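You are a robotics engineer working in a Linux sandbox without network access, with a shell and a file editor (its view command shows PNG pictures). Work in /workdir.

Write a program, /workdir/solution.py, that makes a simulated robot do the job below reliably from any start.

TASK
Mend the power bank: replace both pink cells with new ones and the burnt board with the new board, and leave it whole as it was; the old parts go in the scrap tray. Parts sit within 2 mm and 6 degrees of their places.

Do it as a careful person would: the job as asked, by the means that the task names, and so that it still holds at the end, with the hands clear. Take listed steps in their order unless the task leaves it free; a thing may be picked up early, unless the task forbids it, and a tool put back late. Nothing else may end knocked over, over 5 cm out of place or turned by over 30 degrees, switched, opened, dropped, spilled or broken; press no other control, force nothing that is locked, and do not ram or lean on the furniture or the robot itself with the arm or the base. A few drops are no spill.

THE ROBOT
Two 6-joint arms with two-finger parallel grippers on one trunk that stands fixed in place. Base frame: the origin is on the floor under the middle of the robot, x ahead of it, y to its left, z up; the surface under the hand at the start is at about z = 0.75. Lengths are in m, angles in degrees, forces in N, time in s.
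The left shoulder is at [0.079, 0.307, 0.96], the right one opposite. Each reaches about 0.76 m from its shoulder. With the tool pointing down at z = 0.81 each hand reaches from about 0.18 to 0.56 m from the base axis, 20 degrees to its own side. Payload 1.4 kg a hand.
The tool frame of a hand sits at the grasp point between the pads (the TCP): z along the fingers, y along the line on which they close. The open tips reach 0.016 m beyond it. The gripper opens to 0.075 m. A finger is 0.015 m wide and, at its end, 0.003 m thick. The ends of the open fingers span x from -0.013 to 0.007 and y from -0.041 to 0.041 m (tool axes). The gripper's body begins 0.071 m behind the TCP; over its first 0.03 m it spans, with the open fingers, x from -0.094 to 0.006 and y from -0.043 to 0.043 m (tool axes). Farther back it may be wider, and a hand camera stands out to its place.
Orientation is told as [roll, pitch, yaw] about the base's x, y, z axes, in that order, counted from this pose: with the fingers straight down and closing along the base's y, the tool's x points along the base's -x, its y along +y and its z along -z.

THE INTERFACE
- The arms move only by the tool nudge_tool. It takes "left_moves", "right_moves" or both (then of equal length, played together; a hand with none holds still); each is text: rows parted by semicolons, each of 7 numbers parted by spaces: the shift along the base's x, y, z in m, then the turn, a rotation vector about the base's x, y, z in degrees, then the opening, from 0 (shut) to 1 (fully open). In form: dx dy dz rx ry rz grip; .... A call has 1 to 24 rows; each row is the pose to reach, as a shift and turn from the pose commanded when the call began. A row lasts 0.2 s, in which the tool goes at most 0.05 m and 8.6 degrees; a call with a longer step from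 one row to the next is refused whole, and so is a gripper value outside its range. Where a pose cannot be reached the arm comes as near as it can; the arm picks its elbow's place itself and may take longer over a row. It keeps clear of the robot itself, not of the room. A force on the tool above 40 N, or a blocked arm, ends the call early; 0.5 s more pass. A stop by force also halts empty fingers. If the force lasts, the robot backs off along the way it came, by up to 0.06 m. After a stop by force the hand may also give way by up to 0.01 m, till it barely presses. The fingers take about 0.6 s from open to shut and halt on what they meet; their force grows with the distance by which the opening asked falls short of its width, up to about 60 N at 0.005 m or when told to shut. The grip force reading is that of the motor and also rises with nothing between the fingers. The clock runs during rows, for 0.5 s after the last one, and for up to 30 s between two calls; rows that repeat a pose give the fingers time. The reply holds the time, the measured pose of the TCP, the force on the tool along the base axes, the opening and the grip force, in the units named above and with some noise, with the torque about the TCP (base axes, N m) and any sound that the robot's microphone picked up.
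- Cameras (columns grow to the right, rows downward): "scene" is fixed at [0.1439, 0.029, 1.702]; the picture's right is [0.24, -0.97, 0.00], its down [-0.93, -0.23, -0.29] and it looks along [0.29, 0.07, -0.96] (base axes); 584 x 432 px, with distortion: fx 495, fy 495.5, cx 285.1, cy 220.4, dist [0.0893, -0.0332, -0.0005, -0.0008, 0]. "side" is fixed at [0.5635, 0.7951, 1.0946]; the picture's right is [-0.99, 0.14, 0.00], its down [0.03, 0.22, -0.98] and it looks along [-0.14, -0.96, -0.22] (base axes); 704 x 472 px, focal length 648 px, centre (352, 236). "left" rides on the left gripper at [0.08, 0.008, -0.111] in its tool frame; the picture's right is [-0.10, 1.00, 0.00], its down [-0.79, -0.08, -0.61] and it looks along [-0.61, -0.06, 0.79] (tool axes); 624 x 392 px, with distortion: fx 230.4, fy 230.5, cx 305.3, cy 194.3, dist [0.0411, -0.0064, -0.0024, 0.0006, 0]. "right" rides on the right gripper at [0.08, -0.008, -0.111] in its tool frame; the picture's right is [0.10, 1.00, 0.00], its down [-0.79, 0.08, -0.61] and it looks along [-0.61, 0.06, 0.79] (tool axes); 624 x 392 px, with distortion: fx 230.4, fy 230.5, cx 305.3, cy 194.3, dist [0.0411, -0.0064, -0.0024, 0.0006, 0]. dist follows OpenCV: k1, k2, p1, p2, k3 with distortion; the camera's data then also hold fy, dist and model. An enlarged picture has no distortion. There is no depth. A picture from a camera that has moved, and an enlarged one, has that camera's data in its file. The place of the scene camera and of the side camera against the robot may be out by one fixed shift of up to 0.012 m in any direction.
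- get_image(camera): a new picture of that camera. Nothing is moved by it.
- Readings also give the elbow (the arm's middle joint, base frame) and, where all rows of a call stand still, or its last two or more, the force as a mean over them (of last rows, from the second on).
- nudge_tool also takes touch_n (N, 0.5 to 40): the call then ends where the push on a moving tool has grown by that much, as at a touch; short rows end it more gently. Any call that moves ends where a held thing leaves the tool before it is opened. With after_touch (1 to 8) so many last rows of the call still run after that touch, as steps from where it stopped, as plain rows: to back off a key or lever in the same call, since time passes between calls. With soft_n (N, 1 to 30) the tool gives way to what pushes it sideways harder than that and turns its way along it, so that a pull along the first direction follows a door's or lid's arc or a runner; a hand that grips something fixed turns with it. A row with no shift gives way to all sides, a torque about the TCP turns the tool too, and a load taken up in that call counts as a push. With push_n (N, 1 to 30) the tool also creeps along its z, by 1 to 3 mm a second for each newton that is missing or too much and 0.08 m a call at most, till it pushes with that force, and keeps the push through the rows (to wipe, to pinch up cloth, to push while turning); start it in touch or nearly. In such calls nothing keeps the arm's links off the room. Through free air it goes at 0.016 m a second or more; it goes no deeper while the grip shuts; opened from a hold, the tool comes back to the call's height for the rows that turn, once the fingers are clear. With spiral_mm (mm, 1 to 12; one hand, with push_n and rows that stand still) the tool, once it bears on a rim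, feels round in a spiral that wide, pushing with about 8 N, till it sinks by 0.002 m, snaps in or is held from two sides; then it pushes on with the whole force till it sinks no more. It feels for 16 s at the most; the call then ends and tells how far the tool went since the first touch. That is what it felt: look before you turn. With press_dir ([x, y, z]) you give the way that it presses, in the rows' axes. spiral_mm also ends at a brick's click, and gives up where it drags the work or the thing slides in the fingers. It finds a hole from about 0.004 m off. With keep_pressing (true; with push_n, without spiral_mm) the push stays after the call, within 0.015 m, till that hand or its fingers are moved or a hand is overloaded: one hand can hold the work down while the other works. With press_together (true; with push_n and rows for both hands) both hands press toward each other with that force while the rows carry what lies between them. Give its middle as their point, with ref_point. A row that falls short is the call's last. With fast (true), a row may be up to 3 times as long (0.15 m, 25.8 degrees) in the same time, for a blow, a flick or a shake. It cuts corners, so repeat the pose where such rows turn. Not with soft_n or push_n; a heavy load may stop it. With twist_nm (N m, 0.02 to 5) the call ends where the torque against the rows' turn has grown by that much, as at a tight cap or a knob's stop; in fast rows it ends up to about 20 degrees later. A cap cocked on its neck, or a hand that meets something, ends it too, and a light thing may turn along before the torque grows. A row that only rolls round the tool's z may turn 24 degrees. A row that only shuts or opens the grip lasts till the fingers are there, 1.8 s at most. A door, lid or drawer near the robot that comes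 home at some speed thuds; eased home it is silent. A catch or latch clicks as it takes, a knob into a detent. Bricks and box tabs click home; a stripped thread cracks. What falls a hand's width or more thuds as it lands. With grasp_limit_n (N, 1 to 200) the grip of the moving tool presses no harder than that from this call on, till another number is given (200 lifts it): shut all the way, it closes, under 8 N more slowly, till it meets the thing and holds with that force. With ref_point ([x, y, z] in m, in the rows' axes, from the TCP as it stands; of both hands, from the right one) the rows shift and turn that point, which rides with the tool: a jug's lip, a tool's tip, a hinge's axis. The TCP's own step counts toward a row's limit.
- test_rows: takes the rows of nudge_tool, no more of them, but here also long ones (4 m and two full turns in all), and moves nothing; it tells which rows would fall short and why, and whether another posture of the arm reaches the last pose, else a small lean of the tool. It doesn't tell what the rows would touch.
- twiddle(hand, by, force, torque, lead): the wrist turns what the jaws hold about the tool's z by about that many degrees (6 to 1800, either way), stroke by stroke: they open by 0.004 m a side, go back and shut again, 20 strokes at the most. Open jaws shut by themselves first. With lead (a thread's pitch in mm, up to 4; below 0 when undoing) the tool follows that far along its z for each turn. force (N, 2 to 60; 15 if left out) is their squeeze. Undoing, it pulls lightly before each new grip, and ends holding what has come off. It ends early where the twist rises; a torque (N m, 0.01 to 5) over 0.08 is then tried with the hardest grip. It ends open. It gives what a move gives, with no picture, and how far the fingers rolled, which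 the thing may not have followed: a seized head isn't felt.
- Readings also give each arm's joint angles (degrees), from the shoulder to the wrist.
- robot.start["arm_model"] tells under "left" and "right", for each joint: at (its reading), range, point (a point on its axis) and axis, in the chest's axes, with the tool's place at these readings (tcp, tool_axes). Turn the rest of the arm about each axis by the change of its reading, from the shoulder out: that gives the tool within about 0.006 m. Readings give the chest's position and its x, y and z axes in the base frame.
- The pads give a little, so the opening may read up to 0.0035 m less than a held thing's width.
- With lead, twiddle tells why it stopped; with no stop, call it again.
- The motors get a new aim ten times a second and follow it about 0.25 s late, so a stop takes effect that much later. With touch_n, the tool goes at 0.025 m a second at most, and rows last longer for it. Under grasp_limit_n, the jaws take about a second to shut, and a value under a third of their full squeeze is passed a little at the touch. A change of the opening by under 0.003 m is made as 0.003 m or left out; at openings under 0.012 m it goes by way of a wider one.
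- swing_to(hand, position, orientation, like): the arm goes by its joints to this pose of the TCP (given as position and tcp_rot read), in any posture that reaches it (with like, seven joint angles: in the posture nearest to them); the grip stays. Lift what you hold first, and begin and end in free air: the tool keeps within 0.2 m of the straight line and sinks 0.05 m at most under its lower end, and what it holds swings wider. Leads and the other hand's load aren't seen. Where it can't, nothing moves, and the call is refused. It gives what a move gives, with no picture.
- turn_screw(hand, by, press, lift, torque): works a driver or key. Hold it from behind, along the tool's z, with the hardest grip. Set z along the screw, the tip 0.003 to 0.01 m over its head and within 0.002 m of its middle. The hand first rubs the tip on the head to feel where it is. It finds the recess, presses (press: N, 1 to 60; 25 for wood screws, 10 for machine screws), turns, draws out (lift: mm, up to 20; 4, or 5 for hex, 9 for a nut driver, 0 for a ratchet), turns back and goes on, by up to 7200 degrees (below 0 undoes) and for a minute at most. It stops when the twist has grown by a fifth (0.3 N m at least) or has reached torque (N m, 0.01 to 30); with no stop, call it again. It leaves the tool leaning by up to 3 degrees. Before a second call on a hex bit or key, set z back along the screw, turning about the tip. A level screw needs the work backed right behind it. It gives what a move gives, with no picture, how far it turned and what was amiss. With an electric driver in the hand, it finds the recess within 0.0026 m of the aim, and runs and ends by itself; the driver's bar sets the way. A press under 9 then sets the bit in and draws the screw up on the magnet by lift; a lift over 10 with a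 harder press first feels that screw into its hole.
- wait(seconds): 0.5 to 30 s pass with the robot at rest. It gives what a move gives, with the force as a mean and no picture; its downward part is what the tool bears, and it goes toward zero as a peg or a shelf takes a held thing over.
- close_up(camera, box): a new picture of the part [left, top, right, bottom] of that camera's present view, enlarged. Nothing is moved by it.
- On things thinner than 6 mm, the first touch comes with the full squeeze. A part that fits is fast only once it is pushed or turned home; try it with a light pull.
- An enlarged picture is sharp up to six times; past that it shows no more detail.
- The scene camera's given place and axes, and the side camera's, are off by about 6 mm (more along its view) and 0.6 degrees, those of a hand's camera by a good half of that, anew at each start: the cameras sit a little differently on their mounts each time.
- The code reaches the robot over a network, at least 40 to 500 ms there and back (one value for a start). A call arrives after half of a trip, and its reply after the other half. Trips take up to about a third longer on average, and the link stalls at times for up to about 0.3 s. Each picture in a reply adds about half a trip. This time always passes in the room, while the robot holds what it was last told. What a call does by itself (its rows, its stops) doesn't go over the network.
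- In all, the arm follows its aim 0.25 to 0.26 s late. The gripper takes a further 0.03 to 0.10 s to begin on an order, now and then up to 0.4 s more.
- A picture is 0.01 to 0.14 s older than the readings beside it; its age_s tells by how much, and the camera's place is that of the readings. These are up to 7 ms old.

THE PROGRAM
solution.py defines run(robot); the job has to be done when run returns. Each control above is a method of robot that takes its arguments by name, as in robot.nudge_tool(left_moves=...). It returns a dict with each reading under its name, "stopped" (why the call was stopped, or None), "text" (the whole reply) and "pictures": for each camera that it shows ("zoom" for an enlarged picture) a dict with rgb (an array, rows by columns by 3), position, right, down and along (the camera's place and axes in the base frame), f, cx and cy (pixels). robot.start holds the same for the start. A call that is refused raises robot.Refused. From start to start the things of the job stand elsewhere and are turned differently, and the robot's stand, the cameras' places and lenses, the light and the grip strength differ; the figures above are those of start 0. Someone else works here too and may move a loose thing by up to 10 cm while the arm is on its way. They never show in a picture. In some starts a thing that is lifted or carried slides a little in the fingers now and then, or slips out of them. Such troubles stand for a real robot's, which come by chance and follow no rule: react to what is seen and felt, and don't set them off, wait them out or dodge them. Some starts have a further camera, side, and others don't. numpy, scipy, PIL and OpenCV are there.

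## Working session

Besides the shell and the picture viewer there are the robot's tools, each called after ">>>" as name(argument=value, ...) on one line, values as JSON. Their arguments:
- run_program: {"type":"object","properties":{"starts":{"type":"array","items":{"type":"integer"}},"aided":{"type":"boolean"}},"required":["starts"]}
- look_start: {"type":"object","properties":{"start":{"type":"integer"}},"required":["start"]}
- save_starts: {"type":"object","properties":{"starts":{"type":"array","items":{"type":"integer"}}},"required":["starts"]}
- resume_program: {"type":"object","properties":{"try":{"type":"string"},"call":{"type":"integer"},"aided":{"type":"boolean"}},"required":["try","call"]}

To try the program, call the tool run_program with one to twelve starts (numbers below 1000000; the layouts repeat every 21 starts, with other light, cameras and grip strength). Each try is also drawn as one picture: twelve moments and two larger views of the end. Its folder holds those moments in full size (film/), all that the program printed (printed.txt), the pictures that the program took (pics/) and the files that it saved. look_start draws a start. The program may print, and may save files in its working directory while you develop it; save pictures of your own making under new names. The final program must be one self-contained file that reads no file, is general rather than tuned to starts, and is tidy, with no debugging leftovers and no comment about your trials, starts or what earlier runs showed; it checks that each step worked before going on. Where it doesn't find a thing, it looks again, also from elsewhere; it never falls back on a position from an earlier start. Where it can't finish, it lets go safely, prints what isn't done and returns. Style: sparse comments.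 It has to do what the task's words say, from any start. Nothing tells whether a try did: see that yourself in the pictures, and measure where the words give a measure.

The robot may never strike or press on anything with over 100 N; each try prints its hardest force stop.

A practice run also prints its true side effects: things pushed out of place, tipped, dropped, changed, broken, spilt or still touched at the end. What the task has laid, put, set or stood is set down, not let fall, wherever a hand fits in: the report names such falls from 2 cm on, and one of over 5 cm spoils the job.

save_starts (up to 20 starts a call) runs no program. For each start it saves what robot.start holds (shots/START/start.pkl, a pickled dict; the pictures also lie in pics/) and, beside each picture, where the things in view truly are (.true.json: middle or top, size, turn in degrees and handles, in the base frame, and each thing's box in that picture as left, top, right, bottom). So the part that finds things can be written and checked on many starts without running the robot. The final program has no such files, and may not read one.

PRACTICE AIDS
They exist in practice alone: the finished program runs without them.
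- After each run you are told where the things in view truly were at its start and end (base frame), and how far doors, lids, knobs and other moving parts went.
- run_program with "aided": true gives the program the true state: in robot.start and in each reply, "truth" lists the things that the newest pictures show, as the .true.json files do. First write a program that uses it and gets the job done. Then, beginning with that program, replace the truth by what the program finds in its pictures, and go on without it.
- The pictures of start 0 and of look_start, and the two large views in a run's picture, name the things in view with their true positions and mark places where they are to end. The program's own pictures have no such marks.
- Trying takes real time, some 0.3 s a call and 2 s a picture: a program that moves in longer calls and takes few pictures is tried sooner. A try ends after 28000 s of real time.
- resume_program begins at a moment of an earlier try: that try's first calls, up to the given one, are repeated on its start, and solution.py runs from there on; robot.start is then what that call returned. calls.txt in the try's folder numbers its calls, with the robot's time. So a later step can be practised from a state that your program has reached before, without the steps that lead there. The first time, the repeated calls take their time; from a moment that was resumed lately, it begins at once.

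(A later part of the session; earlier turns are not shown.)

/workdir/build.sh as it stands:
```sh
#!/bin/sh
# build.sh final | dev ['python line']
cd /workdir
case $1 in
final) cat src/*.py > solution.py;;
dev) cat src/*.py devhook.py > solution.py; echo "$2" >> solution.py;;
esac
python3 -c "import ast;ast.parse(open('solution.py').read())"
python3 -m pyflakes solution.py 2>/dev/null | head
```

>>> run_program(starts=[50])

```text
start 50: the program ran to its end; ended at 1110 s after 743 calls; force stops 0; side effects: none; picture: runs/045_start50/film.png
truly, at the start (base frame, m): power bank case middle [0.383, -0.085, 0.763], turned -144.0 degrees; new board middle [0.375, 0.048, 0.766], turned -90.0 degrees; new green cell middle [0.482, 0.102, 0.759], turned -25.0 degrees; new green cell middle [0.402, 0.265, 0.759], turned 160.0 degrees; white power bank lid middle [0.395, -0.076, 0.768], turned -144.0 degrees; burnt board middle [0.425, -0.055, 0.763], turned -144.0 degrees; scrap tray top [0.535, -0.17, 0.754], turned -172.0 degrees; antistatic brush middle [0.518, 0.499, 0.804], turned -86.0 degrees; red scrap tray middle [0.535, -0.17, 0.765], turned -172.0 degrees; clear beaker middle [0.595, 0.405, 0.853], turned -90.0 degrees; blue bottle cap middle [0.638, -0.371, 1.061], turned -50.0 degrees; large water bottle middle [0.638, -0.371, 0.907], turned -50.0 degrees; water-damaged green board middle [0.605, 0.545, 0.802], turned -86.0 degrees; blue opening pick middle [0.589, 0.285, 0.75], turned -81.0 degrees; white spares tray middle [0.363, 0.088, 0.756], turned -90.0 degrees; blue opening pick middle [0.629, 0.286, 0.75], turned -100.0 degrees
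truly, at the end (base frame, m): power bank case middle [0.398, -0.073, 0.763], turned -142.0 degrees; new board middle [0.438, -0.041, 0.763], turned -142.0 degrees; new green cell middle [0.408, -0.086, 0.763], turned -142.0 degrees; new green cell middle [0.388, -0.06, 0.763], turned -142.0 degrees; white power bank lid middle [0.409, -0.064, 0.768], turned -142.0 degrees; pink cell middle [0.536, -0.165, 0.763], turned 23.0 degrees; pink cell middle [0.545, -0.206, 0.763], turned 8.0 degrees; burnt board middle [0.522, -0.14, 0.758], turned -68.0 degrees; scrap tray top [0.535, -0.17, 0.754], turned -172.0 degrees; blue bottle cap middle [0.638, -0.371, 1.061], turned -50.0 degrees; antistatic brush middle [0.518, 0.499, 0.804], turned -86.0 degrees; large water bottle middle [0.638, -0.371, 0.907], turned -50.0 degrees; clear beaker middle [0.595, 0.405, 0.853], turned -90.0 degrees
truly, parts that move: warmer switch slides from 0 (shut) to 16 (open) mm: -0 at the start, -0 to -0 on the way, -0 at the end
Setback: the power bank slipped from the fingers
Setback: the power bank is not to be seen
The power bank is mended.
```

View /workdir/runs/045_start50/film.png

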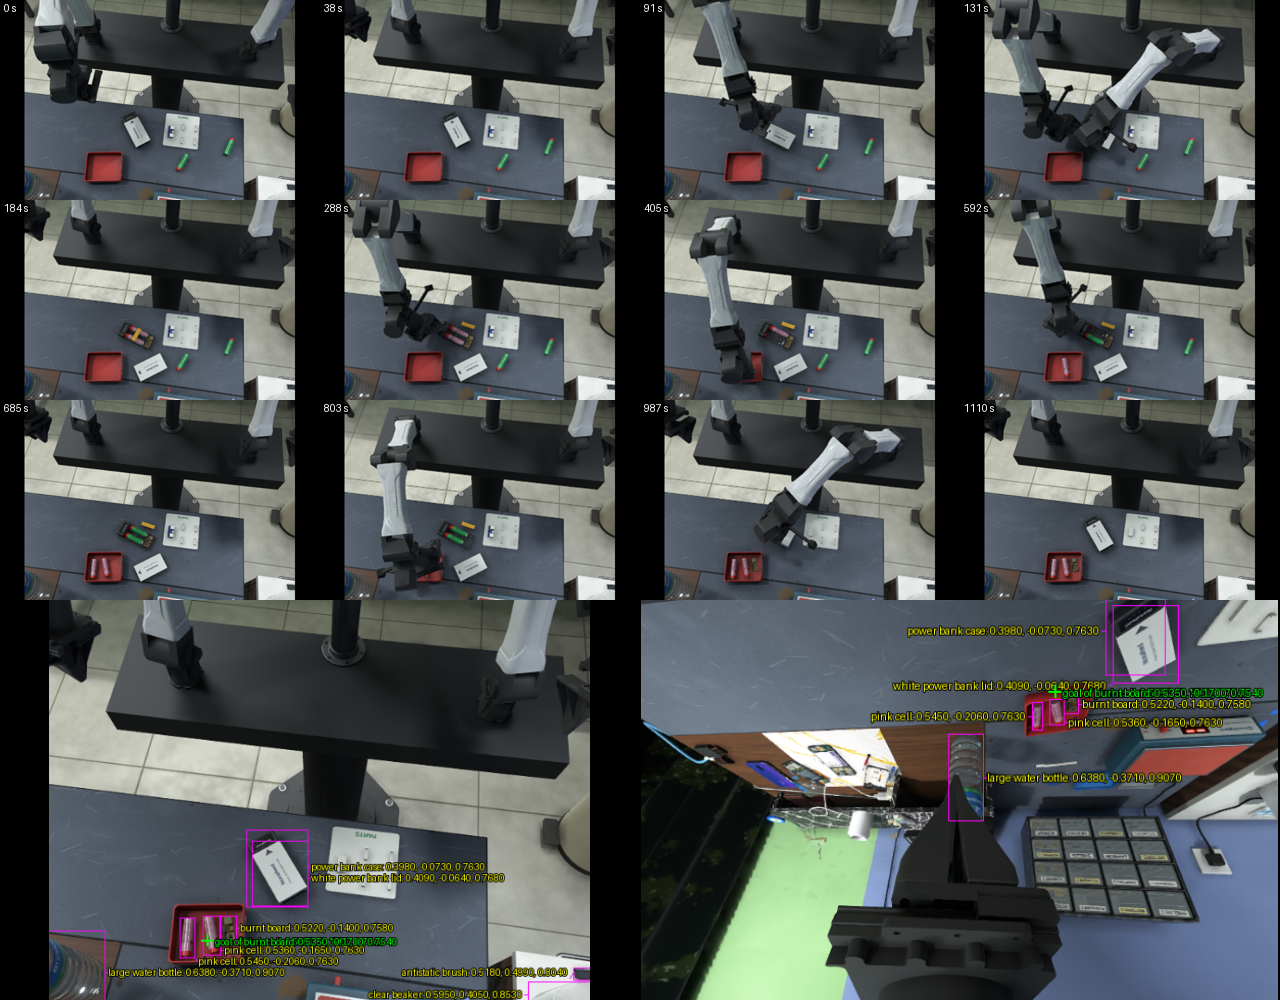

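```bash
cd /workdir; cat runs/045_start50/printed.txt; head -c 1500 runs/045_start50/calls.txt; ./build.sh dev 'DEV["keep"]=1'; df -h /workdir | tail -1; du -sh runs
```

```text
Setback: the power bank slipped from the fingers
Setback: the power bank is not to be seen
The power bank is mended.
1 0.8 s swing_to
2 1.0 s close_up
3 3.4 s nudge_tool
4 4.2 s swing_to
5 4.4 s close_up
6 6.6 s nudge_tool
7 8.5 s nudge_tool
8 8.7 s close_up
9 10.6 s nudge_tool
10 10.8 s close_up
11 11.0 s get_image
12 11.8 s close_up
13 13.5 s close_up
14 15.2 s close_up
15 16.4 s close_up
16 17.7 s close_up
17 18.4 s get_image
18 22.8 s nudge_tool
19 22.9 s get_image
20 27.3 s nudge_tool
21 27.5 s get_image
22 31.9 s nudge_tool
23 32.0 s close_up
24 33.2 s wait
25 33.3 s close_up
26 33.6 s get_image
27 38.0 s nudge_tool
28 48.7 s nudge_tool
29 48.8 s close_up
30 50.1 s wait
31 50.2 s close_up
32 50.5 s close_up
33 52.8 s nudge_tool
34 52.9 s close_up
35 54.9 s nudge_tool
36 55.0 s close_up
37 56.9 s nudge_tool
38 58.4 s nudge_tool
39 58.5 s close_up
40 60.3 s nudge_tool
41 61.8 s nudge_tool
42 61.9 s close_up
43 63.6 s nudge_tool
44 64.8 s nudge_tool
45 66.1 s nudge_tool
46 67.5 s nudge_tool
47 69.2 s nudge_tool
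48 69.3 s close_up
49 73.0 s nudge_tool
50 74.6 s nudge_tool
51 76.2 s nudge_tool
52 77.7 s nudge_tool
53 79.1 s nudge_tool
54 80.6 s nudge_tool
55 81.8 s nudge_tool
56 83.2 s nudge_tool
57 84.5 s nudge_tool
58 85.8 s nudge_tool
59 87.2 s nudge_tool
60 89.3 s nudge_tool
61 89.4 s close_up
62 90.6 s wait
63 90.8 s close_up
64 98.1 s nudge_tool
65 98.2 s close_up
66 99.5 s wait
67 99.6 s close_up
68 101.8 s nudge_tool
69 102.0 s close_up
70 103.2 s wait
71 103.3 s close_up
72 105.4 s nudge_tool
73 107.0 s nudge_tool
74 108.5 s nudge_tool
75 109.9 s nudge_tool
76 111.1 s nudge_tool
7/dev/vda        252G   29G   53G  35% /
27G	runs
```

```bash
cd /workdir; for d in runs/0[012]*_start* runs/03[0-5]_start*; do rm -f $d/f[0-9]*.pkl; done; du -sh runs; mkdir -p snap/046; cp src/* snap/046/
```

```text
26G	runs
```

>>> run_program(starts=[50,43,44,45,46,49,51,52,53,54,58,59], aided=true)

```text
start 50: the program ran to its end; ended at 1069 s after 709 calls; force stops 0; side effects: none; picture: runs/046_start50/film.png
truly, at the start (base frame, m): power bank case middle [0.383, -0.085, 0.763], turned -144.0 degrees; new board middle [0.375, 0.048, 0.766], turned -90.0 degrees; new green cell middle [0.482, 0.102, 0.759], turned -25.0 degrees; new green cell middle [0.402, 0.265, 0.759], turned 160.0 degrees; white power bank lid middle [0.395, -0.076, 0.768], turned -144.0 degrees; burnt board middle [0.425, -0.055, 0.763], turned -144.0 degrees; scrap tray top [0.535, -0.17, 0.754], turned -172.0 degrees; antistatic brush middle [0.518, 0.499, 0.804], turned -86.0 degrees; red scrap tray middle [0.535, -0.17, 0.765], turned -172.0 degrees; clear beaker middle [0.595, 0.405, 0.853], turned -90.0 degrees; blue bottle cap middle [0.638, -0.371, 1.061], turned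 -50.0 degrees; large water bottle middle [0.638, -0.371, 0.907], turned -50.0 degrees; water-damaged green board middle [0.605, 0.545, 0.802], turned -86.0 degrees; blue opening pick middle [0.589, 0.285, 0.75], turned -81.0 degrees; white spares tray middle [0.363, 0.088, 0.756], turned -90.0 degrees; blue opening pick middle [0.629, 0.286, 0.75], turned -100.0 degrees
truly, at the end (base frame, m): power bank case middle [0.402, -0.08, 0.763], turned -143.0 degrees; new board middle [0.443, -0.049, 0.763], turned -143.0 degrees; new green cell middle [0.412, -0.093, 0.763], turned -142.0 degrees; new green cell middle [0.392, -0.067, 0.763], turned -142.0 degrees; white power bank lid middle [0.413, -0.072, 0.768], turned -143.0 degrees; pink cell middle [0.539, -0.165, 0.763], turned 23.0 degrees; pink cell middle [0.536, -0.136, 0.763], turned 8.0 degrees; burnt board middle [0.541, -0.206, 0.758], turned 99.0 degrees; scrap tray top [0.535, -0.17, 0.754], turned -172.0 degrees; blue bottle cap middle [0.638, -0.371, 1.061], turned -50.0 degrees; antistatic brush middle [0.518, 0.499, 0.804], turned -86.0 degrees; large water bottle middle [0.638, -0.371, 0.907], turned -50.0 degrees; clear beaker middle [0.595, 0.405, 0.853], turned -90.0 degrees
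truly, parts that move: warmer switch slides from 0 (shut) to 16 (open) mm: -0 at the start, -0 to -0 on the way, -0 at the end
The power bank is mended.
troubles 0 calls 709 pics 182 real 830 cpu 119

start 43: the program ran to its end; ended at 785 s after 551 calls; force stops 0; side effects: none; picture: runs/046_start43/film.png
truly, at the start (base frame, m): power bank case middle [0.493, 0.057, 0.763], turned -110.0 degrees; new board middle [0.467, 0.175, 0.766], turned -90.0 degrees; new green cell middle [0.404, -0.022, 0.759], turned -117.0 degrees; new green cell middle [0.518, 0.341, 0.759], turned -25.0 degrees; white power bank lid middle [0.498, 0.07, 0.768], turned -110.0 degrees; burnt board middle [0.511, 0.105, 0.763], turned -110.0 degrees; scrap tray top [0.517, -0.083, 0.754], turned 92.0 degrees; white spares tray middle [0.455, 0.215, 0.756], turned -90.0 degrees; red scrap tray middle [0.517, -0.083, 0.765], turned 92.0 degrees; warmer switch middle [0.637, 0.164, 0.783], slid to -0.0 (shut 0.0, open 0.016); large water bottle middle [0.688, -0.271, 0.907], turned -50.0 degrees; blue bottle cap middle [0.688, -0.271, 1.061], turned -50.0 degrees
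truly, at the end (base frame, m): power bank case middle [0.488, 0.059, 0.763], turned -112.0 degrees; new board middle [0.507, 0.106, 0.763], turned -112.0 degrees; new green cell middle [0.473, 0.065, 0.763], turned -112.0 degrees; new green cell middle [0.503, 0.053, 0.763], turned -112.0 degrees; white power bank lid middle [0.493, 0.072, 0.768], turned -112.0 degrees; pink cell middle [0.535, -0.068, 0.763], turned 2.0 degrees; pink cell middle [0.538, -0.101, 0.763], turned 2.0 degrees; burnt board middle [0.489, -0.087, 0.758], turned 2.0 degrees; scrap tray top [0.519, -0.084, 0.754], turned 92.0 degrees; white spares tray middle [0.455, 0.215, 0.756], turned -90.0 degrees; blue bottle cap middle [0.688, -0.271, 1.061], turned -50.0 degrees
truly, parts that move: warmer switch slides from 0 (shut) to 16 (open) mm: -0 at the start, -0 to -0 on the way, -0 at the end
The power bank is mended.
troubles 0 calls 551 pics 147 real 643 cpu 89

start 44: the program ran to its end; ended at 774 s after 539 calls; force stops 0; side effects: none; picture: runs/046_start44/film.png
truly, at the start (base frame, m): power bank case middle [0.376, -0.005, 0.763], turned -123.0 degrees; new board middle [0.374, 0.157, 0.766], turned -112.0 degrees; new green cell middle [0.463, 0.18, 0.759], turned -121.0 degrees; new green cell middle [0.494, 0.058, 0.759], turned -37.0 degrees; white power bank lid middle [0.384, 0.007, 0.768], turned -123.0 degrees; burnt board middle [0.404, 0.038, 0.763], turned -123.0 degrees; scrap tray top [0.355, -0.165, 0.754], turned -90.0 degrees; red scrap tray middle [0.355, -0.165, 0.765], turned -90.0 degrees; white spares tray middle [0.377, 0.198, 0.756], turned -112.0 degrees; warmer switch middle [0.537, 0.114, 0.783], slid to -0.0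 (shut 0.0, open 0.016); large water bottle middle [0.588, -0.321, 0.907], turned -50.0 degrees; blue bottle cap middle [0.588, -0.321, 1.061], turned -50.0 degrees; screen warmer middle [0.62, 0.18, 0.785], turned -90.0 degrees; blue opening pick middle [0.538, 0.335, 0.75], turned -81.0 degrees; blue opening pick middle [0.579, 0.336, 0.75], turned -100.0 degrees; clear beaker middle [0.545, 0.455, 0.853], turned -90.0 degrees
truly, at the end (base frame, m): power bank case middle [0.378, -0.001, 0.763], turned -123.0 degrees; new board middle [0.407, 0.041, 0.763], turned -123.0 degrees; new green cell middle [0.365, 0.008, 0.763], turned -124.0 degrees; new green cell middle [0.392, -0.01, 0.763], turned -123.0 degrees; white power bank lid middle [0.386, 0.011, 0.768], turned -123.0 degrees; pink cell middle [0.361, -0.173, 0.763], turned -75.0 degrees; pink cell middle [0.329, -0.173, 0.763], turned -75.0 degrees; burnt board middle [0.396, -0.171, 0.758], turned 1.0 degrees; scrap tray top [0.357, -0.168, 0.754], turned -90.0 degrees; blue bottle cap middle [0.588, -0.321, 1.061], turned -50.0 degrees; large water bottle middle [0.588, -0.321, 0.907], turned -50.0 degrees; clear beaker middle [0.545, 0.455, 0.853], turned -90.0 degrees; white spares tray middle [0.377, 0.198, 0.756], turned -112.0 degrees; red scrap tray middle [0.357, -0.168, 0.765], turned -90.0 degrees; antistatic brush middle [0.468, 0.549, 0.804], turned -86.0 degrees
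truly, parts that move: warmer switch slides from 0 (shut) to 16 (open) mm: -0 at the start, -0 to -0 on the way, -0 at the end
The power bank is mended.
troubles 0 calls 539 pics 147 real 650 cpu 89

start 45: the program ran to its end; ended at 804 s after 535 calls; force stops 0; side effects: none; picture: runs/046_start45/film.png
truly, at the start (base frame, m): power bank case middle [0.305, 0.038, 0.763], turned -100.0 degrees; new board middle [0.377, 0.202, 0.766], turned -112.0 degrees; new green cell middle [0.367, 0.317, 0.763], turned 39.0 degrees; new green cell middle [0.452, 0.077, 0.759], turned -78.0 degrees; white power bank lid middle [0.308, 0.051, 0.768], turned -100.0 degrees; burnt board middle [0.314, 0.088, 0.763], turned -100.0 degrees; scrap tray top [0.305, -0.115, 0.754], turned -90.0 degrees; red scrap tray middle [0.305, -0.115, 0.765], turned -90.0 degrees; white spares tray middle [0.381, 0.244, 0.756], turned -112.0 degrees; warmer switch middle [0.487, 0.164, 0.783], slid to -0.0 (shut 0.0, open 0.016); screen warmer middle [0.57, 0.23, 0.785], turned -90.0 degrees; blue opening pick middle [0.488, 0.385, 0.75], turned -81.0 degrees; blue opening pick middle [0.529, 0.386, 0.75], turned -100.0 degrees; large water bottle middle [0.538, -0.271, 0.907], turned -50.0 degrees; blue bottle cap middle [0.538, -0.271, 1.061], turned -50.0 degrees; clear beaker middle [0.495, 0.505, 0.853], turned -90.0 degrees
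truly, at the end (base frame, m): power bank case middle [0.302, 0.04, 0.763], turned -99.0 degrees; new board middle [0.31, 0.091, 0.763], turned -100.0 degrees; new green cell middle [0.318, 0.038, 0.763], turned -99.0 degrees; new green cell middle [0.286, 0.043, 0.763], turned -99.0 degrees; white power bank lid middle [0.304, 0.054, 0.768], turned -99.0 degrees; pink cell middle [0.337, -0.125, 0.763], turned -74.0 degrees; pink cell middle [0.28, -0.123, 0.763], turned -75.0 degrees; burnt board middle [0.308, -0.122, 0.758], turned -163.0 degrees; scrap tray top [0.309, -0.121, 0.754], turned -89.0 degrees; blue bottle cap middle [0.538, -0.271, 1.061], turned -50.0 degrees; large water bottle middle [0.538, -0.271, 0.907], turned -50.0 degrees; clear beaker middle [0.495, 0.505, 0.853], turned -90.0 degrees; white spares tray middle [0.381, 0.244, 0.756], turned -112.0 degrees; antistatic brush middle [0.418, 0.599, 0.804], turned -86.0 degrees; red scrap tray middle [0.309, -0.121, 0.765], turned -89.0 degrees; blue opening pick middle [0.488, 0.385, 0.75], turned -81.0 degrees
truly, parts that move: warmer switch slides from 0 (shut) to 16 (open) mm: -0 at the start, -0 to -0 on the way, -0 at the end
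The power bank is mended.
troubles 0 calls 535 pics 148 real 651 cpu 90

start 46: the program ran to its end; ended at 1161 s after 677 calls; force stops 0; side effects: none; picture: runs/046_start46/film.png
truly, at the start (base frame, m): power bank case middle [0.473, -0.01, 0.763], turned -79.0 degrees; new board middle [0.477, 0.146, 0.766], turned -85.0 degrees; new green cell middle [0.387, 0.316, 0.759], turned 132.0 degrees; new green cell middle [0.401, 0.153, 0.763], turned 162.0 degrees; white power bank lid middle [0.47, 0.004, 0.768], turned -79.0 degrees; burnt board middle [0.464, 0.04, 0.763], turned -79.0 degrees; scrap tray top [0.612, -0.086, 0.754], turned -46.0 degrees; white spares tray middle [0.462, 0.185, 0.756], turned -85.0 degrees; warmer switch middle [0.637, 0.114, 0.783], slid to -0.0 (shut 0.0, open 0.016); red scrap tray middle [0.612, -0.086, 0.765], turned -46.0 degrees
truly, at the end (base frame, m): power bank case middle [0.456, -0.019, 0.763], turned -81.0 degrees; new board middle [0.448, 0.031, 0.763], turned -82.0 degrees; new green cell middle [0.44, -0.022, 0.763], turned -82.0 degrees; new green cell middle [0.472, -0.017, 0.763], turned -81.0 degrees; white power bank lid middle [0.454, -0.005, 0.768], turned -81.0 degrees; pink cell middle [0.617, -0.061, 0.763], turned 44.0 degrees; pink cell middle [0.639, -0.085, 0.763], turned 44.0 degrees; burnt board middle [0.593, -0.105, 0.758], turned -136.0 degrees; scrap tray top [0.613, -0.086, 0.754], turned -46.0 degrees; blue bottle cap middle [0.688, -0.321, 1.061], turned -50.0 degrees; white spares tray middle [0.462, 0.185, 0.756], turned -85.0 degrees
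truly, parts that move: warmer switch slides from 0 (shut) to 16 (open) mm: -0 at the start, -0 to -0 on the way, -0 at the end
The power bank is mended.
troubles 0 calls 677 pics 181 real 829 cpu 105

start 49: the program ran to its end; ended at 1055 s after 666 calls; force stops 0; side effects: none; picture: runs/046_start49/film.png
truly, at the start (base frame, m): power bank case middle [0.364, -0.06, 0.763], turned -72.0 degrees; new board middle [0.394, 0.13, 0.766], turned -86.0 degrees; new green cell middle [0.585, -0.128, 0.759], turned -151.0 degrees; new green cell middle [0.268, 0.153, 0.759], turned 97.0 degrees; white power bank lid middle [0.359, -0.047, 0.768], turned -72.0 degrees; burnt board middle [0.348, -0.012, 0.763], turned -72.0 degrees; scrap tray top [0.355, -0.215, 0.754], turned -90.0 degrees; red scrap tray middle [0.355, -0.215, 0.765], turned -90.0 degrees; white spares tray middle [0.379, 0.169, 0.756], turned -86.0 degrees; warmer switch middle [0.537, 0.064, 0.783], slid to -0.0 (shut 0.0, open 0.016); blue bottle cap middle [0.588, -0.371, 1.061], turned -50.0 degrees; large water bottle middle [0.588, -0.371, 0.907], turned -50.0 degrees; screen warmer middle [0.62, 0.13, 0.785], turned -90.0 degrees; blue opening pick middle [0.539, 0.285, 0.75], turned -81.0 degrees
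truly, at the end (base frame, m): power bank case middle [0.36, -0.058, 0.763], turned -73.0 degrees; new board middle [0.345, -0.009, 0.763], turned -72.0 degrees; new green cell middle [0.376, -0.053, 0.763], turned -73.0 degrees; new green cell middle [0.345, -0.063, 0.763], turned -73.0 degrees; yellow cell clip middle [0.36, -0.058, 0.767], turned -73.0 degrees; white power bank lid middle [0.356, -0.045, 0.768], turned -73.0 degrees; pink cell middle [0.362, -0.223, 0.763], turned -75.0 degrees; pink cell middle [0.33, -0.224, 0.763], turned -91.0 degrees; burnt board middle [0.399, -0.22, 0.758], turned 14.0 degrees; scrap tray top [0.358, -0.218, 0.754], turned -91.0 degrees; blue bottle cap middle [0.588, -0.371, 1.061], turned -50.0 degrees; red scrap tray middle [0.358, -0.218, 0.765], turned -91.0 degrees; clear beaker middle [0.545, 0.405, 0.853], turned -90.0 degrees; large water bottle middle [0.588, -0.371, 0.907], turned -50.0 degrees; antistatic brush middle [0.468, 0.499, 0.804], turned -86.0 degrees; white spares tray middle [0.379, 0.169, 0.756], turned -86.0 degrees
truly, parts that move: warmer switch slides from 0 (shut) to 16 (open) mm: -0 at the start, -0 to -0 on the way, -0 at the end
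Setback: the new cell is not to be seen
The power bank is mended.
troubles 1 calls 666 pics 199 real 829 cpu 113

start 51: the program ran to its end; ended at 861 s after 616 calls; force stops 0; side effects: none; picture: runs/046_start51/film.png
truly, at the start (base frame, m): power bank case middle [0.412, -0.057, 0.763], turned -92.0 degrees; new board middle [0.439, 0.094, 0.766], turned -70.0 degrees; new green cell middle [0.559, -0.13, 0.759], turned 34.0 degrees; new green cell middle [0.282, 0.107, 0.759], turned -116.0 degrees; white power bank lid middle [0.412, -0.043, 0.768], turned -92.0 degrees; scrap tray top [0.405, -0.215, 0.754], turned -90.0 degrees; red scrap tray middle [0.405, -0.215, 0.765], turned -90.0 degrees; white spares tray middle [0.414, 0.128, 0.756], turned -70.0 degrees; large water bottle middle [0.638, -0.371, 0.907], turned -50.0 degrees; blue bottle cap middle [0.638, -0.371, 1.061], turned -50.0 degrees; warmer switch middle [0.587, 0.064, 0.783], slid to -0.0 (shut 0.0, open 0.016)
truly, at the end (base frame, m): power bank case middle [0.415, -0.05, 0.763], turned -91.0 degrees; new board middle [0.415, 0.001, 0.763], turned -91.0 degrees; new green cell middle [0.431, -0.05, 0.763], turned -90.0 degrees; new green cell middle [0.399, -0.049, 0.763], turned -90.0 degrees; white power bank lid middle [0.415, -0.036, 0.768], turned -90.0 degrees; pink cell middle [0.377, -0.222, 0.763], turned -90.0 degrees; pink cell middle [0.432, -0.225, 0.763], turned -90.0 degrees; burnt board middle [0.411, -0.207, 0.758], turned 0.0 degrees; scrap tray top [0.406, -0.216, 0.754], turned -90.0 degrees; blue bottle cap middle [0.638, -0.371, 1.061], turned -50.0 degrees; red scrap tray middle [0.406, -0.216, 0.765], turned -90.0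 degrees; antistatic brush middle [0.518, 0.499, 0.804], turned -86.0 degrees; clear beaker middle [0.595, 0.405, 0.853], turned -90.0 degrees; large water bottle middle [0.638, -0.371, 0.907], turned -50.0 degrees
truly, parts that move: warmer switch slides from 0 (shut) to 16 (open) mm: -0 at the start, -0 to -0 on the way, -0 at the end
Setback: something is in the way of the burnt board
The power bank is mended.
troubles 1 calls 616 pics 162 real 705 cpu 101

start 52: the program ran to its end; ended at 1059 s after 726 calls; force stops 0; side effects: none; picture: runs/046_start52/film.png
truly, at the start (base frame, m): power bank case middle [0.461, -0.065, 0.763], turned -79.0 degrees; new board middle [0.495, 0.056, 0.766], turned -83.0 degrees; new green cell middle [0.597, 0.2, 0.759], turned 167.0 degrees; new green cell middle [0.606, 0.088, 0.759], turned -60.0 degrees; white power bank lid middle [0.458, -0.052, 0.768], turned -79.0 degrees; burnt board middle [0.451, -0.015, 0.763], turned -79.0 degrees; scrap tray top [0.635, -0.092, 0.754], turned -38.0 degrees; white spares tray middle [0.478, 0.095, 0.756], turned -83.0 degrees; warmer switch middle [0.687, 0.064, 0.783], slid to -0.0 (shut 0.0, open 0.016); red scrap tray middle [0.635, -0.092, 0.765], turned -38.0 degrees
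truly, at the end (base frame, m): power bank case middle [0.459, -0.065, 0.763], turned -78.0 degrees; new board middle [0.448, -0.015, 0.763], turned -78.0 degrees; new green cell middle [0.443, -0.068, 0.763], turned -78.0 degrees; new green cell middle [0.475, -0.061, 0.763], turned -78.0 degrees; yellow cell clip middle [0.459, -0.065, 0.767], turned -78.0 degrees; white power bank lid middle [0.456, -0.051, 0.768], turned -78.0 degrees; pink cell middle [0.619, -0.09, 0.763], turned 52.0 degrees; pink cell middle [0.651, -0.123, 0.763], turned 48.0 degrees; burnt board middle [0.655, -0.059, 0.758], turned 52.0 degrees; scrap tray top [0.636, -0.092, 0.754], turned -39.0 degrees
truly, parts that move: warmer switch slides from 0 (shut) to 16 (open) mm: -0 at the start, -0 to -0 on the way, -0 at the end
The power bank is mended.
troubles 0 calls 726 pics 205 real 821 cpu 120

start 53: the program ran to its end; ended at 950 s after 567 calls; force stops 0; side effects: none; picture: runs/046_start53/film.png
truly, at the start (base frame, m): power bank case middle [0.329, -0.01, 0.763], turned -128.0 degrees; new board middle [0.38, 0.169, 0.766], turned -79.0 degrees; new green cell middle [0.416, 0.331, 0.759], turned 14.0 degrees; new green cell middle [0.498, 0.155, 0.759], turned 67.0 degrees; white power bank lid middle [0.338, 0.001, 0.768], turned -128.0 degrees; burnt board middle [0.361, 0.03, 0.763], turned -128.0 degrees; scrap tray top [0.507, -0.031, 0.754], turned -107.0 degrees; white spares tray middle [0.36, 0.206, 0.756], turned -79.0 degrees; red scrap tray middle [0.507, -0.031, 0.765], turned -107.0 degrees; large water bottle middle [0.588, -0.271, 0.907], turned -50.0 degrees; blue bottle cap middle [0.588, -0.271, 1.061], turned -50.0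 degrees; warmer switch middle [0.537, 0.164, 0.783], slid to -0.0 (shut 0.0, open 0.016); screen warmer middle [0.62, 0.23, 0.785], turned -90.0 degrees; blue opening pick middle [0.539, 0.385, 0.75], turned -81.0 degrees
truly, at the end (base frame, m): power bank case middle [0.329, -0.009, 0.763], turned -131.0 degrees; new board middle [0.362, 0.029, 0.763], turned -131.0 degrees; new green cell middle [0.316, 0.001, 0.763], turned -131.0 degrees; new green cell middle [0.341, -0.02, 0.763], turned -131.0 degrees; white power bank lid middle [0.338, 0.001, 0.768], turned -131.0 degrees; pink cell middle [0.513, -0.037, 0.763], turned -92.0 degrees; pink cell middle [0.48, -0.026, 0.763], turned -92.0 degrees; burnt board middle [0.545, -0.046, 0.758], turned -18.0 degrees; scrap tray top [0.508, -0.032, 0.754], turned -107.0 degrees; blue bottle cap middle [0.588, -0.271, 1.061], turned -50.0 degrees; large water bottle middle [0.588, -0.271, 0.907], turned -50.0 degrees; white spares tray middle [0.36, 0.206, 0.756], turned -79.0 degrees; clear beaker middle [0.545, 0.505, 0.853], turned -90.0 degrees
truly, parts that move: warmer switch slides from 0 (shut) to 16 (open) mm: -0 at the start, -0 to -0 on the way, -0 at the end
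Setback: the new cell is not to be seen
The power bank is mended.
troubles 1 calls 567 pics 158 real 730 cpu 90

start 54: the program ran to its end; ended at 1165 s after 632 calls; force stops 0; side effects: none; picture: runs/046_start54/film.png
truly, at the start (base frame, m): power bank case middle [0.364, -0.078, 0.763], turned -129.0 degrees; new board middle [0.407, 0.101, 0.766], turned -85.0 degrees; new green cell middle [0.494, 0.02, 0.759], turned -173.0 degrees; new green cell middle [0.484, 0.197, 0.759], turned -49.0 degrees; white power bank lid middle [0.372, -0.067, 0.768], turned -129.0 degrees; burnt board middle [0.396, -0.038, 0.763], turned -129.0 degrees; scrap tray top [0.526, -0.109, 0.754], turned 128.0 degrees; white spares tray middle [0.391, 0.14, 0.756], turned -85.0 degrees; warmer switch middle [0.587, 0.064, 0.783], slid to -0.0 (shut 0.0, open 0.016); blue bottle cap middle [0.638, -0.371, 1.061], turned -50.0 degrees; red scrap tray middle [0.526, -0.109, 0.765], turned 128.0 degrees; large water bottle middle [0.638, -0.371, 0.907], turned -50.0 degrees; blue opening pick middle [0.589, 0.285, 0.75], turned -81.0 degrees; screen warmer middle [0.67, 0.13, 0.785], turned -90.0 degrees; clear beaker middle [0.595, 0.405, 0.853], turned -90.0 degrees
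truly, at the end (base frame, m): power bank case middle [0.354, -0.076, 0.763], turned -128.0 degrees; new board middle [0.385, -0.035, 0.763], turned -129.0 degrees; new green cell middle [0.341, -0.065, 0.763], turned -129.0 degrees; new green cell middle [0.366, -0.086, 0.763], turned -128.0 degrees; yellow cell clip middle [0.354, -0.076, 0.767], turned -128.0 degrees; white power bank lid middle [0.362, -0.065, 0.768], turned -128.0 degrees; pink cell middle [0.555, -0.097, 0.763], turned -37.0 degrees; pink cell middle [0.522, -0.12, 0.763], turned -51.0 degrees; burnt board middle [0.502, -0.127, 0.758], turned 39.0 degrees; scrap tray top [0.526, -0.109, 0.754], turned 129.0 degrees; blue bottle cap middle [0.638, -0.371, 1.061], turned -50.0 degrees; white spares tray middle [0.391, 0.14, 0.756], turned -85.0 degrees; clear beaker middle [0.595, 0.405, 0.853], turned -90.0 degrees; large water bottle middle [0.638, -0.371, 0.907], turned -50.0 degrees
truly, parts that move: warmer switch slides from 0 (shut) to 16 (open) mm: -0 at the start, -0 to -0 on the way, -0 at the end
Setback: the new cell is not to be seen
The power bank is mended.
troubles 1 calls 632 pics 174 real 843 cpu 100

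start 58: the program ran to its end; ended at 1050 s after 618 calls; force stops 0; side effects: none; picture: runs/046_start58/film.png
truly, at the start (base frame, m): power bank case middle [0.328, -0.071, 0.763], turned -116.0 degrees; new board middle [0.369, 0.133, 0.766], turned -92.0 degrees; new green cell middle [0.465, 0.132, 0.759], turned 110.0 degrees; new green cell middle [0.226, 0.059, 0.759], turned 35.0 degrees; white power bank lid middle [0.334, -0.058, 0.768], turned -116.0 degrees; burnt board middle [0.35, -0.025, 0.763], turned -116.0 degrees; scrap tray top [0.305, -0.215, 0.754], turned -90.0 degrees; red scrap tray middle [0.305, -0.215, 0.765], turned -90.0 degrees; large water bottle middle [0.538, -0.371, 0.907], turned -50.0 degrees; blue bottle cap middle [0.538, -0.371, 1.061], turned -50.0 degrees; white spares tray middle [0.358, 0.174, 0.756], turned -92.0 degrees; warmer switch middle [0.487, 0.064, 0.783], slid to 0.0 (shut 0.0, open 0.016); screen warmer middle [0.57, 0.13, 0.785], turned -90.0 degrees; blue opening pick middle [0.489, 0.285, 0.75], turned -81.0 degrees; white glue spreader middle [0.65, -0.111, 0.753], turned -82.0 degrees; blue opening pick middle [0.529, 0.286, 0.75], turned -100.0 degrees
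truly, at the end (base frame, m): power bank case middle [0.324, -0.069, 0.763], turned -116.0 degrees; new board middle [0.346, -0.023, 0.763], turned -116.0 degrees; new green cell middle [0.338, -0.076, 0.763], turned -116.0 degrees; new green cell middle [0.309, -0.062, 0.763], turned -116.0 degrees; white power bank lid middle [0.33, -0.056, 0.768], turned -115.0 degrees; pink cell middle [0.313, -0.228, 0.763], turned -75.0 degrees; pink cell middle [0.28, -0.223, 0.763], turned -75.0 degrees; burnt board middle [0.349, -0.214, 0.758], turned 15.0 degrees; scrap tray top [0.308, -0.219, 0.754], turned -91.0 degrees; blue bottle cap middle [0.538, -0.371, 1.061], turned -50.0 degrees; large water bottle middle [0.538, -0.371, 0.907], turned -50.0 degrees; clear beaker middle [0.495, 0.405, 0.853], turned -90.0 degrees; antistatic brush middle [0.418, 0.499, 0.804], turned -86.0 degrees; red scrap tray middle [0.308, -0.219, 0.765], turned -91.0 degrees; white spares tray middle [0.358, 0.174, 0.756], turned -92.0 degrees; blue opening pick middle [0.489, 0.285, 0.75], turned -81.0 degrees
truly, parts that move: warmer switch slides from 0 (shut) to 16 (open) mm: 0 at the start, 0 to 0 on the way, 0 at the end; clear swing hood turns from 0 (shut) to 72 (open) degrees: -0 at the start, -0 to -0 on the way, -0 at the end
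The power bank is mended.
troubles 0 calls 618 pics 175 real 798 cpu 107

start 59: the program ran to its end; ended at 1030 s after 695 calls; force stops 0; side effects: none; picture: runs/046_start59/film.png
truly, at the start (base frame, m): power bank case middle [0.55, 0.117, 0.763], turned -47.0 degrees; new board middle [0.489, 0.03, 0.766], turned -45.0 degrees; new green cell middle [0.342, 0.031, 0.759], turned -43.0 degrees; new green cell middle [0.675, 0.042, 0.759], turned -68.0 degrees; white power bank lid middle [0.541, 0.128, 0.768], turned -47.0 degrees; scrap tray top [0.638, -0.13, 0.754], turned -57.0 degrees; white spares tray middle [0.453, 0.049, 0.756], turned -45.0 degrees; clear beaker middle [0.382, 0.389, 0.853], turned -45.0 degrees; antistatic brush middle [0.26, 0.401, 0.804], turned -41.0 degrees; blue opening pick middle [0.462, 0.3, 0.75], turned -36.0 degrees; blue opening pick middle [0.49, 0.328, 0.75], turned -55.0 degrees; warmer switch middle [0.617, 0.142, 0.783], slid to -0.0 (shut 0.0, open 0.016); grey tool pot middle [0.467, 0.453, 0.84], turned -45.0 degrees; blue opening pick middle [0.518, 0.357, 0.75], turned -50.0 degrees; water-damaged green board middle [0.29, 0.495, 0.802], turned -41.0 degrees; screen warmer middle [0.629, 0.247, 0.785], turned -45.0 degrees
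truly, at the end (base frame, m): power bank case middle [0.565, 0.115, 0.763], turned -45.0 degrees; new board middle [0.53, 0.151, 0.763], turned -46.0 degrees; new green cell middle [0.577, 0.127, 0.763], turned -45.0 degrees; new green cell middle [0.554, 0.104, 0.763], turned -46.0 degrees; white power bank lid middle [0.556, 0.125, 0.768], turned -46.0 degrees; pink cell middle [0.69, -0.126, 0.763], turned 37.0 degrees; pink cell middle [0.667, -0.096, 0.763], turned 36.0 degrees; burnt board middle [0.642, -0.142, 0.765], turned 33.0 degrees; scrap tray top [0.662, -0.123, 0.754], turned -54.0 degrees; clear beaker middle [0.382, 0.389, 0.853], turned -45.0 degrees; antistatic brush middle [0.26, 0.401, 0.804], turned -41.0 degrees; water-damaged green board middle [0.29, 0.495, 0.802], turned -41.0 degrees; grey tool pot middle [0.467, 0.453, 0.84], turned -45.0 degrees; kitchen scale middle [0.198, 0.622, 0.809], turned -45.0 degrees; blue opening pick middle [0.462, 0.3, 0.75], turned -36.0 degrees
truly, parts that move: warmer switch slides from 0 (shut) to 16 (open) mm: -0 at the start, -0 to -0 on the way, 0 at the end; bath start key slides from 0 (shut) to 2 (open) mm: -0 at the start, -0 to -0 on the way, -0 at the end; bath lid turns from 0 (shut) to 105 (open) degrees: -0 at the start, -0 to -0 on the way, -0 at the end; kitchen scale tare button slides from 0 (shut) to 2 (open) mm: -0 at the start, -0 to -0 on the way, -0 at the end; batteries drawer slides from 0 (shut) to 340 (open) mm: 0 at the start, 0 to 0 on the way, 0 at the end
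Setback: the power bank is not to be seen
Setback: the fingers do not get down beside the new cell
Setback: the fingers do not get down beside the new cell
Setback: the right arm was stopped: out of reach
Setback: something is in the way of the burnt board
Setback: something is in the way of the burnt board
The power bank is mended.
troubles 6 calls 695 pics 182 real 834 cpu 122
```

```bash
cd /workdir; ./ctx 046_start59 9 1 | grep -v "  way" | head -90; grep -n "booked\|surprise" runs/046_start59/log.txt
```

```text
    f18 s spot:new board 0.69 125 [-5.2 1.1 25.5 -1.4 -0.8 4.8]
    f19 s spot:new board 0.54 65 [ -9. 5.2 21.6 -2.6 -3.3 -25.2]
    f20 s spot:new board 0.54 65 [-5. 1.2 21.7 -3.3 -2.6 4.8]
    f21 r m:scrap tray 0.83 68 [-6.3 32.4 11.6 1.2 -1.4 -0.8]
PICK_UP c29 power bank [left cost 4.5 A tilt -30 roll 0/0 last [400. 130.] 40]
    f22 l see_fingers: 0.83 131 [ 0.6 0.1 -0.3 -0.1 0. -0.1]
    f23 l m:power bank 0.36 50 [-14.1 0.7 -6.2 1.5 3.6 1.1]
    f24 l m:power bank 0.36 50 [-14.1 0.7 -6.2 1.6 3.6 1.1]
  !! c33 the power bank is not to be seen
RECOVER c33
--
PICK_UP c338 new cell [left cost 10.9 A tilt -45 roll 10/15 last [403. 116.] 38]
    f110 l m:new cell 0.88 81 [0.9 1.5 3.7 1.7 0.5 0.6]
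    f111 l m:new cell 0.84 101 [0.1 1.2 0.8 0.5 0.2 0.2]
    f112 l m:new cell 0.79 101 [-0.4 1. 0.3 0.4 0.2 0.3]
    f113 l m:new cell 0.75 100 [-0.5 -0.3 -0.1 0.2 0.1 0.1]
    f114 l m:new cell 0.75 100 [-0.3 0.5 -0.6 0.1 0.1 0.1]
  down [-1.2 4.9 17.1 1.1 0.4 1.1] q [ 20. 75. 39. 25. 75. -29.] F [ 6.5 -5.5 -8.6]
  !! c358 the fingers do not get down beside the new cell
RECOVER c358
PICK_UP c361 new cell [left cost 12.3 A tilt -40 roll 20/15 last [403. 117.] 38]
    f115 l m:new cell 0.87 102 [ 0.4 -0.8 0.6 -0.3 -0.2 -0.2]
    f116 l m:new cell 0.82 101 [-0.7 0.2 0.1 0.1 0.1 0.2]
    f117 l m:new cell 0.72 99 [-0.2 0. 0.2 0. -0. 0.1]
    f118 l m:new cell 0.67 95 [-1. 1. 0.2 1.9 -3.7 0.4]
  down [ 1.1 -0.3 3.3 0.4 -0.4 -0.2] q [ 23. 72. 48. 17. 85. -34.] F [ 0.6 0.1 -0.8]
  !! c379 the fingers do not get down beside the new cell
RECOVER c379
--
PULL_OUT c423 burnt board [right cost 0.9 A tilt -25 roll 0/0 last [ 611. -165.] 32]
HOLD_CASE c423 left [52.  3.] 120 
    f140 l m:power bank 0.82 463 [-0.2 1.4 0.3 -0.2 0.1 -0.4]
    f141 l m:power bank 0.80 438 [ 0.3 0.4 -0.3 -0.2 0.1 0. ]
  down [ 1.3 -0. -1.1 -0. -0.1 0. ] q [ 10. 53. 74. 60. 65. -12.] F [-0.7 -1.4 -4.6]
  press 23  -> [ 1.2 2.2 -3.3 0.5 -0.5 -0.2] over 66
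  >> c437 nudge_tool  right hand out of reach, approached as far as the arm can: row 3 (row 3: the arm would meet the other arm; short by 0.
  !! c438 the right arm was stopped: out of reach
RECOVER c438
--
SET_DOWN c479 burnt board [ 617. -161.] 32 scrap tray
    f150 r held:burnt board 0.38 46 [-0. -0.1 0.3 0.3 -0.6 -1.2]
    f151 r held:burnt board 0.39 53 [-0.9 -0.8 -2.7 -1.9 3.2 -1.2]
    f152 r m:scrap tray 0.85 108 [ 1.4 0.6 0.3 -0.2 -0. -0.2]
    f153 r held:burnt board 0.40 49 [-0.1 0.3 0.5 -0.1 -0.1 -1.4]
    f154 r held:burnt board 0.41 60 [-1.8 -0.8 -2. -2.2 3.9 -0.6]
    f155 r m:scrap tray 0.84 108 [-0.9 0.3 0. -0.2 0.1 -0. ]
  down [10.7 -3.8 16.8 -0.9 -2.6 -0.1] q [ 13. 53. 80. 5. 77. -14.] F [ 2.3 1.1 -5.7]
  !! c491 something is in the way of the burnt board
RECOVER c491
SET_DOWN c494 burnt board [ 622. -167.] 17 scrap tray
    f156 r held:burnt board 0.42 52 [ 0.2 0.1 0.3 0.1 0.2 -0.7]
    f157 r held:burnt board 0.28 38 [ 2.2 -0.7 -3.6 -0.4 3.7 -0. ]
    f158 r m:scrap tray 0.85 117 [ 7. 3.8 0.3 -0.3 0.3 1.2]
    f159 r held:burnt board 0.52 66 [ 0. -0.2 0.2 0.1 0.1 -0.8]
    f160 r held:burnt board 0.52 66 [-0.1 -0.2 0.2 0.2 0.2 -0.4]
    f161 r m:scrap tray 0.82 116 [-0.5 0.4 -0.5 -0.2 0.2 0.1]
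  down [13. -0.4 15.8 -0.4 -3.4 0.1] q [15. 54. 78. 3. 87. -2.] F [ 2.1 0.9 -6.9]
  !! c503 something is in the way of the burnt board
RECOVER c503
13:    surprise scrap tray [21.8 21.8 0. 0. 0. 3.7]
17:    surprise new cell [21.7 21.7 0. 0. 0. 3.3]
145:    surprise scrap tray [2. 2. 3. 2. 2. 1.]
146:    surprise ('right', 'zero') [0.6 0.6 0.6 1.2 0.8 1. ]
187:    surprise pink cell [23.6 23.6 0. 0. 0. 2.4]
188:  booked pink cell True [-13. -15. 17.]
271:    surprise pink cell [22.5 22.5 0. 0. 0. 1.9]
272:  booked pink cell True [-11. -18. 22.]
276:  booked pink cell True [ 32. -21. 21.]
379:  booked pink cell True [-14. -29. 22.]
383:  booked pink cell True [ 23. -27. 21.]
422:    surprise lid [5.9 5.9 0. 0. 0. 1.7]
```

```bash
cd /workdir; ./ctx 046_start51 10 12 | grep -v "  way"; grep -n "booked\|surprise" runs/046_start51/log.txt; for s in 49 53 54; do ./ctx 046_start$s 5 0| grep -v "  way"; done; grep -c surprise runs/046*/log.txt; grep "surprise (" runs/046*/log.txt
```

```text
    f126 r held:burnt board 0.74 106 [ 0.4 1. -0.1 -0.1 0.3 0.4]
SET_DOWN c452 burnt board [ 401. -229.] -1 scrap tray
    f127 r held:burnt board 0.46 73 [-2.3 -0.3 -1.8 -1.2 0.3 -2.3]
    f128 r held:burnt board 0.46 69 [-4.4 -0.2 -2.9 -0.1 9.1 -0. ]
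    f129 r m:scrap tray 0.88 129 [ 6.4 4. -1.3 -0.1 0.5 -0.2]
    f130 r held:burnt board 0.54 81 [-0.8 -0.4 0.2 -0.8 -1. -0.7]
    f131 r held:burnt board 0.53 81 [-0.7 -0.3 0.4 -0.5 -1.9 -0.3]
    f132 r m:scrap tray 0.88 117 [-0.4 0.3 -0.8 -0.2 0.2 0.1]
  down [17. 0.8 18.9 0.2 -3.9 -0.6] q [ 15. 19. 135. -8. 98. 16.] F [ 0.5 1. -6.4]
  !! c461 something is in the way of the burnt board
RECOVER c461
SET_DOWN c464 burnt board [ 408. -217.] -2 scrap tray
    f133 r held:burnt board 0.39 58 [-1.4 -0.4 -1. 3. -0.2 -1.7]
    f134 r held:burnt board 0.35 55 [ 2.3 -0.4 -4.3 -0.2 -1.2 -0. ]
    f135 r m:scrap tray 0.85 98 [-1.5 1.8 -0.6 0.1 0.2 0.2]
    f136 r held:burnt board 0.44 65 [-0.6 0. 0.1 -0.6 -1.8 -0.6]
    f137 r held:burnt board 0.34 53 [ 1.8 1.7 -4.8 -0.5 1.8 -0.6]
    f138 r m:scrap tray 0.87 116 [ 0.4 0.2 -0.6 -0.2 0.1 -0. ]
  down [ 3.4 0.8 1.5 0.1 -0.5 0. ] q [ 17. 22. 135. -7. 98. 17.] F [ 4.1 0.9 -9.1]
  press 4 z 5.2 -> z 5.3 over 19
  grip 53 -> 52.4
160:  booked pink cell True [ -1. -26. 13.]
225:  booked pink cell True [ -1. -26. 13.]
229:  booked pink cell True [ 2. 19. 12.]
323:  booked pink cell True [ 5. -31. 12.]
327:  booked pink cell True [ 7. 23. 12.]
PICK_UP c350 new cell [right cost 4.2 A tilt -10 roll 0/0 last [342. -62.] -72]
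    f108 r m:new cell 0.04 3 [-3.3 8.2 4.2 0.8 -0.1 0.4]
    f109 r m:new cell 0.09 8 [-8.3 19.9 4.3 0.3 -0. 10. ]
  !! c357 the new cell is not to be seen
PICK_UP c210 new cell [left cost 0.0 A tilt -18 roll 0/0 last [349. -19.] -130]
    f57 l m:new cell 0.89 100 [-1. 5.3 -8.3 0.2 -0. -0.3]
    f58 l m:new cell 0.00 0 [ 0.6 -0.4 0.2 -0. -0. -0. ]
    f59 l m:new cell 0.00 0 [-5.4 -1.7 -0.4 -0. 0. 1.9]
  !! c217 the new cell is not to be seen
    f57 l m:new cell 0.91 102 [-6.9 6.5 -8.8 0.7 1. 1.7]
    surprise new cell [12.9 12.9 0. 0. 0. 2.4]
    f58 l m:new cell 0.08 9 [ 2.6 10.8 -1.1 -0.1 -0.1 -0.2]
    f59 l m:new cell 0.16 16 [-3.5 17.5 -1.2 -0.1 -0.1 -0.4]
  !! c198 the new cell is not to be seen
runs/046_start43/log.txt:0
runs/046_start44/log.txt:4
runs/046_start45/log.txt:0
runs/046_start46/log.txt:3
runs/046_start49/log.txt:2
runs/046_start50/log.txt:6
runs/046_start51/log.txt:0
runs/046_start52/log.txt:3
runs/046_start53/log.txt:1
runs/046_start54/log.txt:2
runs/046_start58/log.txt:2
runs/046_start59/log.txt:7
runs/046_start59/log.txt:    surprise ('right', 'zero') [0.6 0.6 0.6 1.2 0.8 1. ]
```

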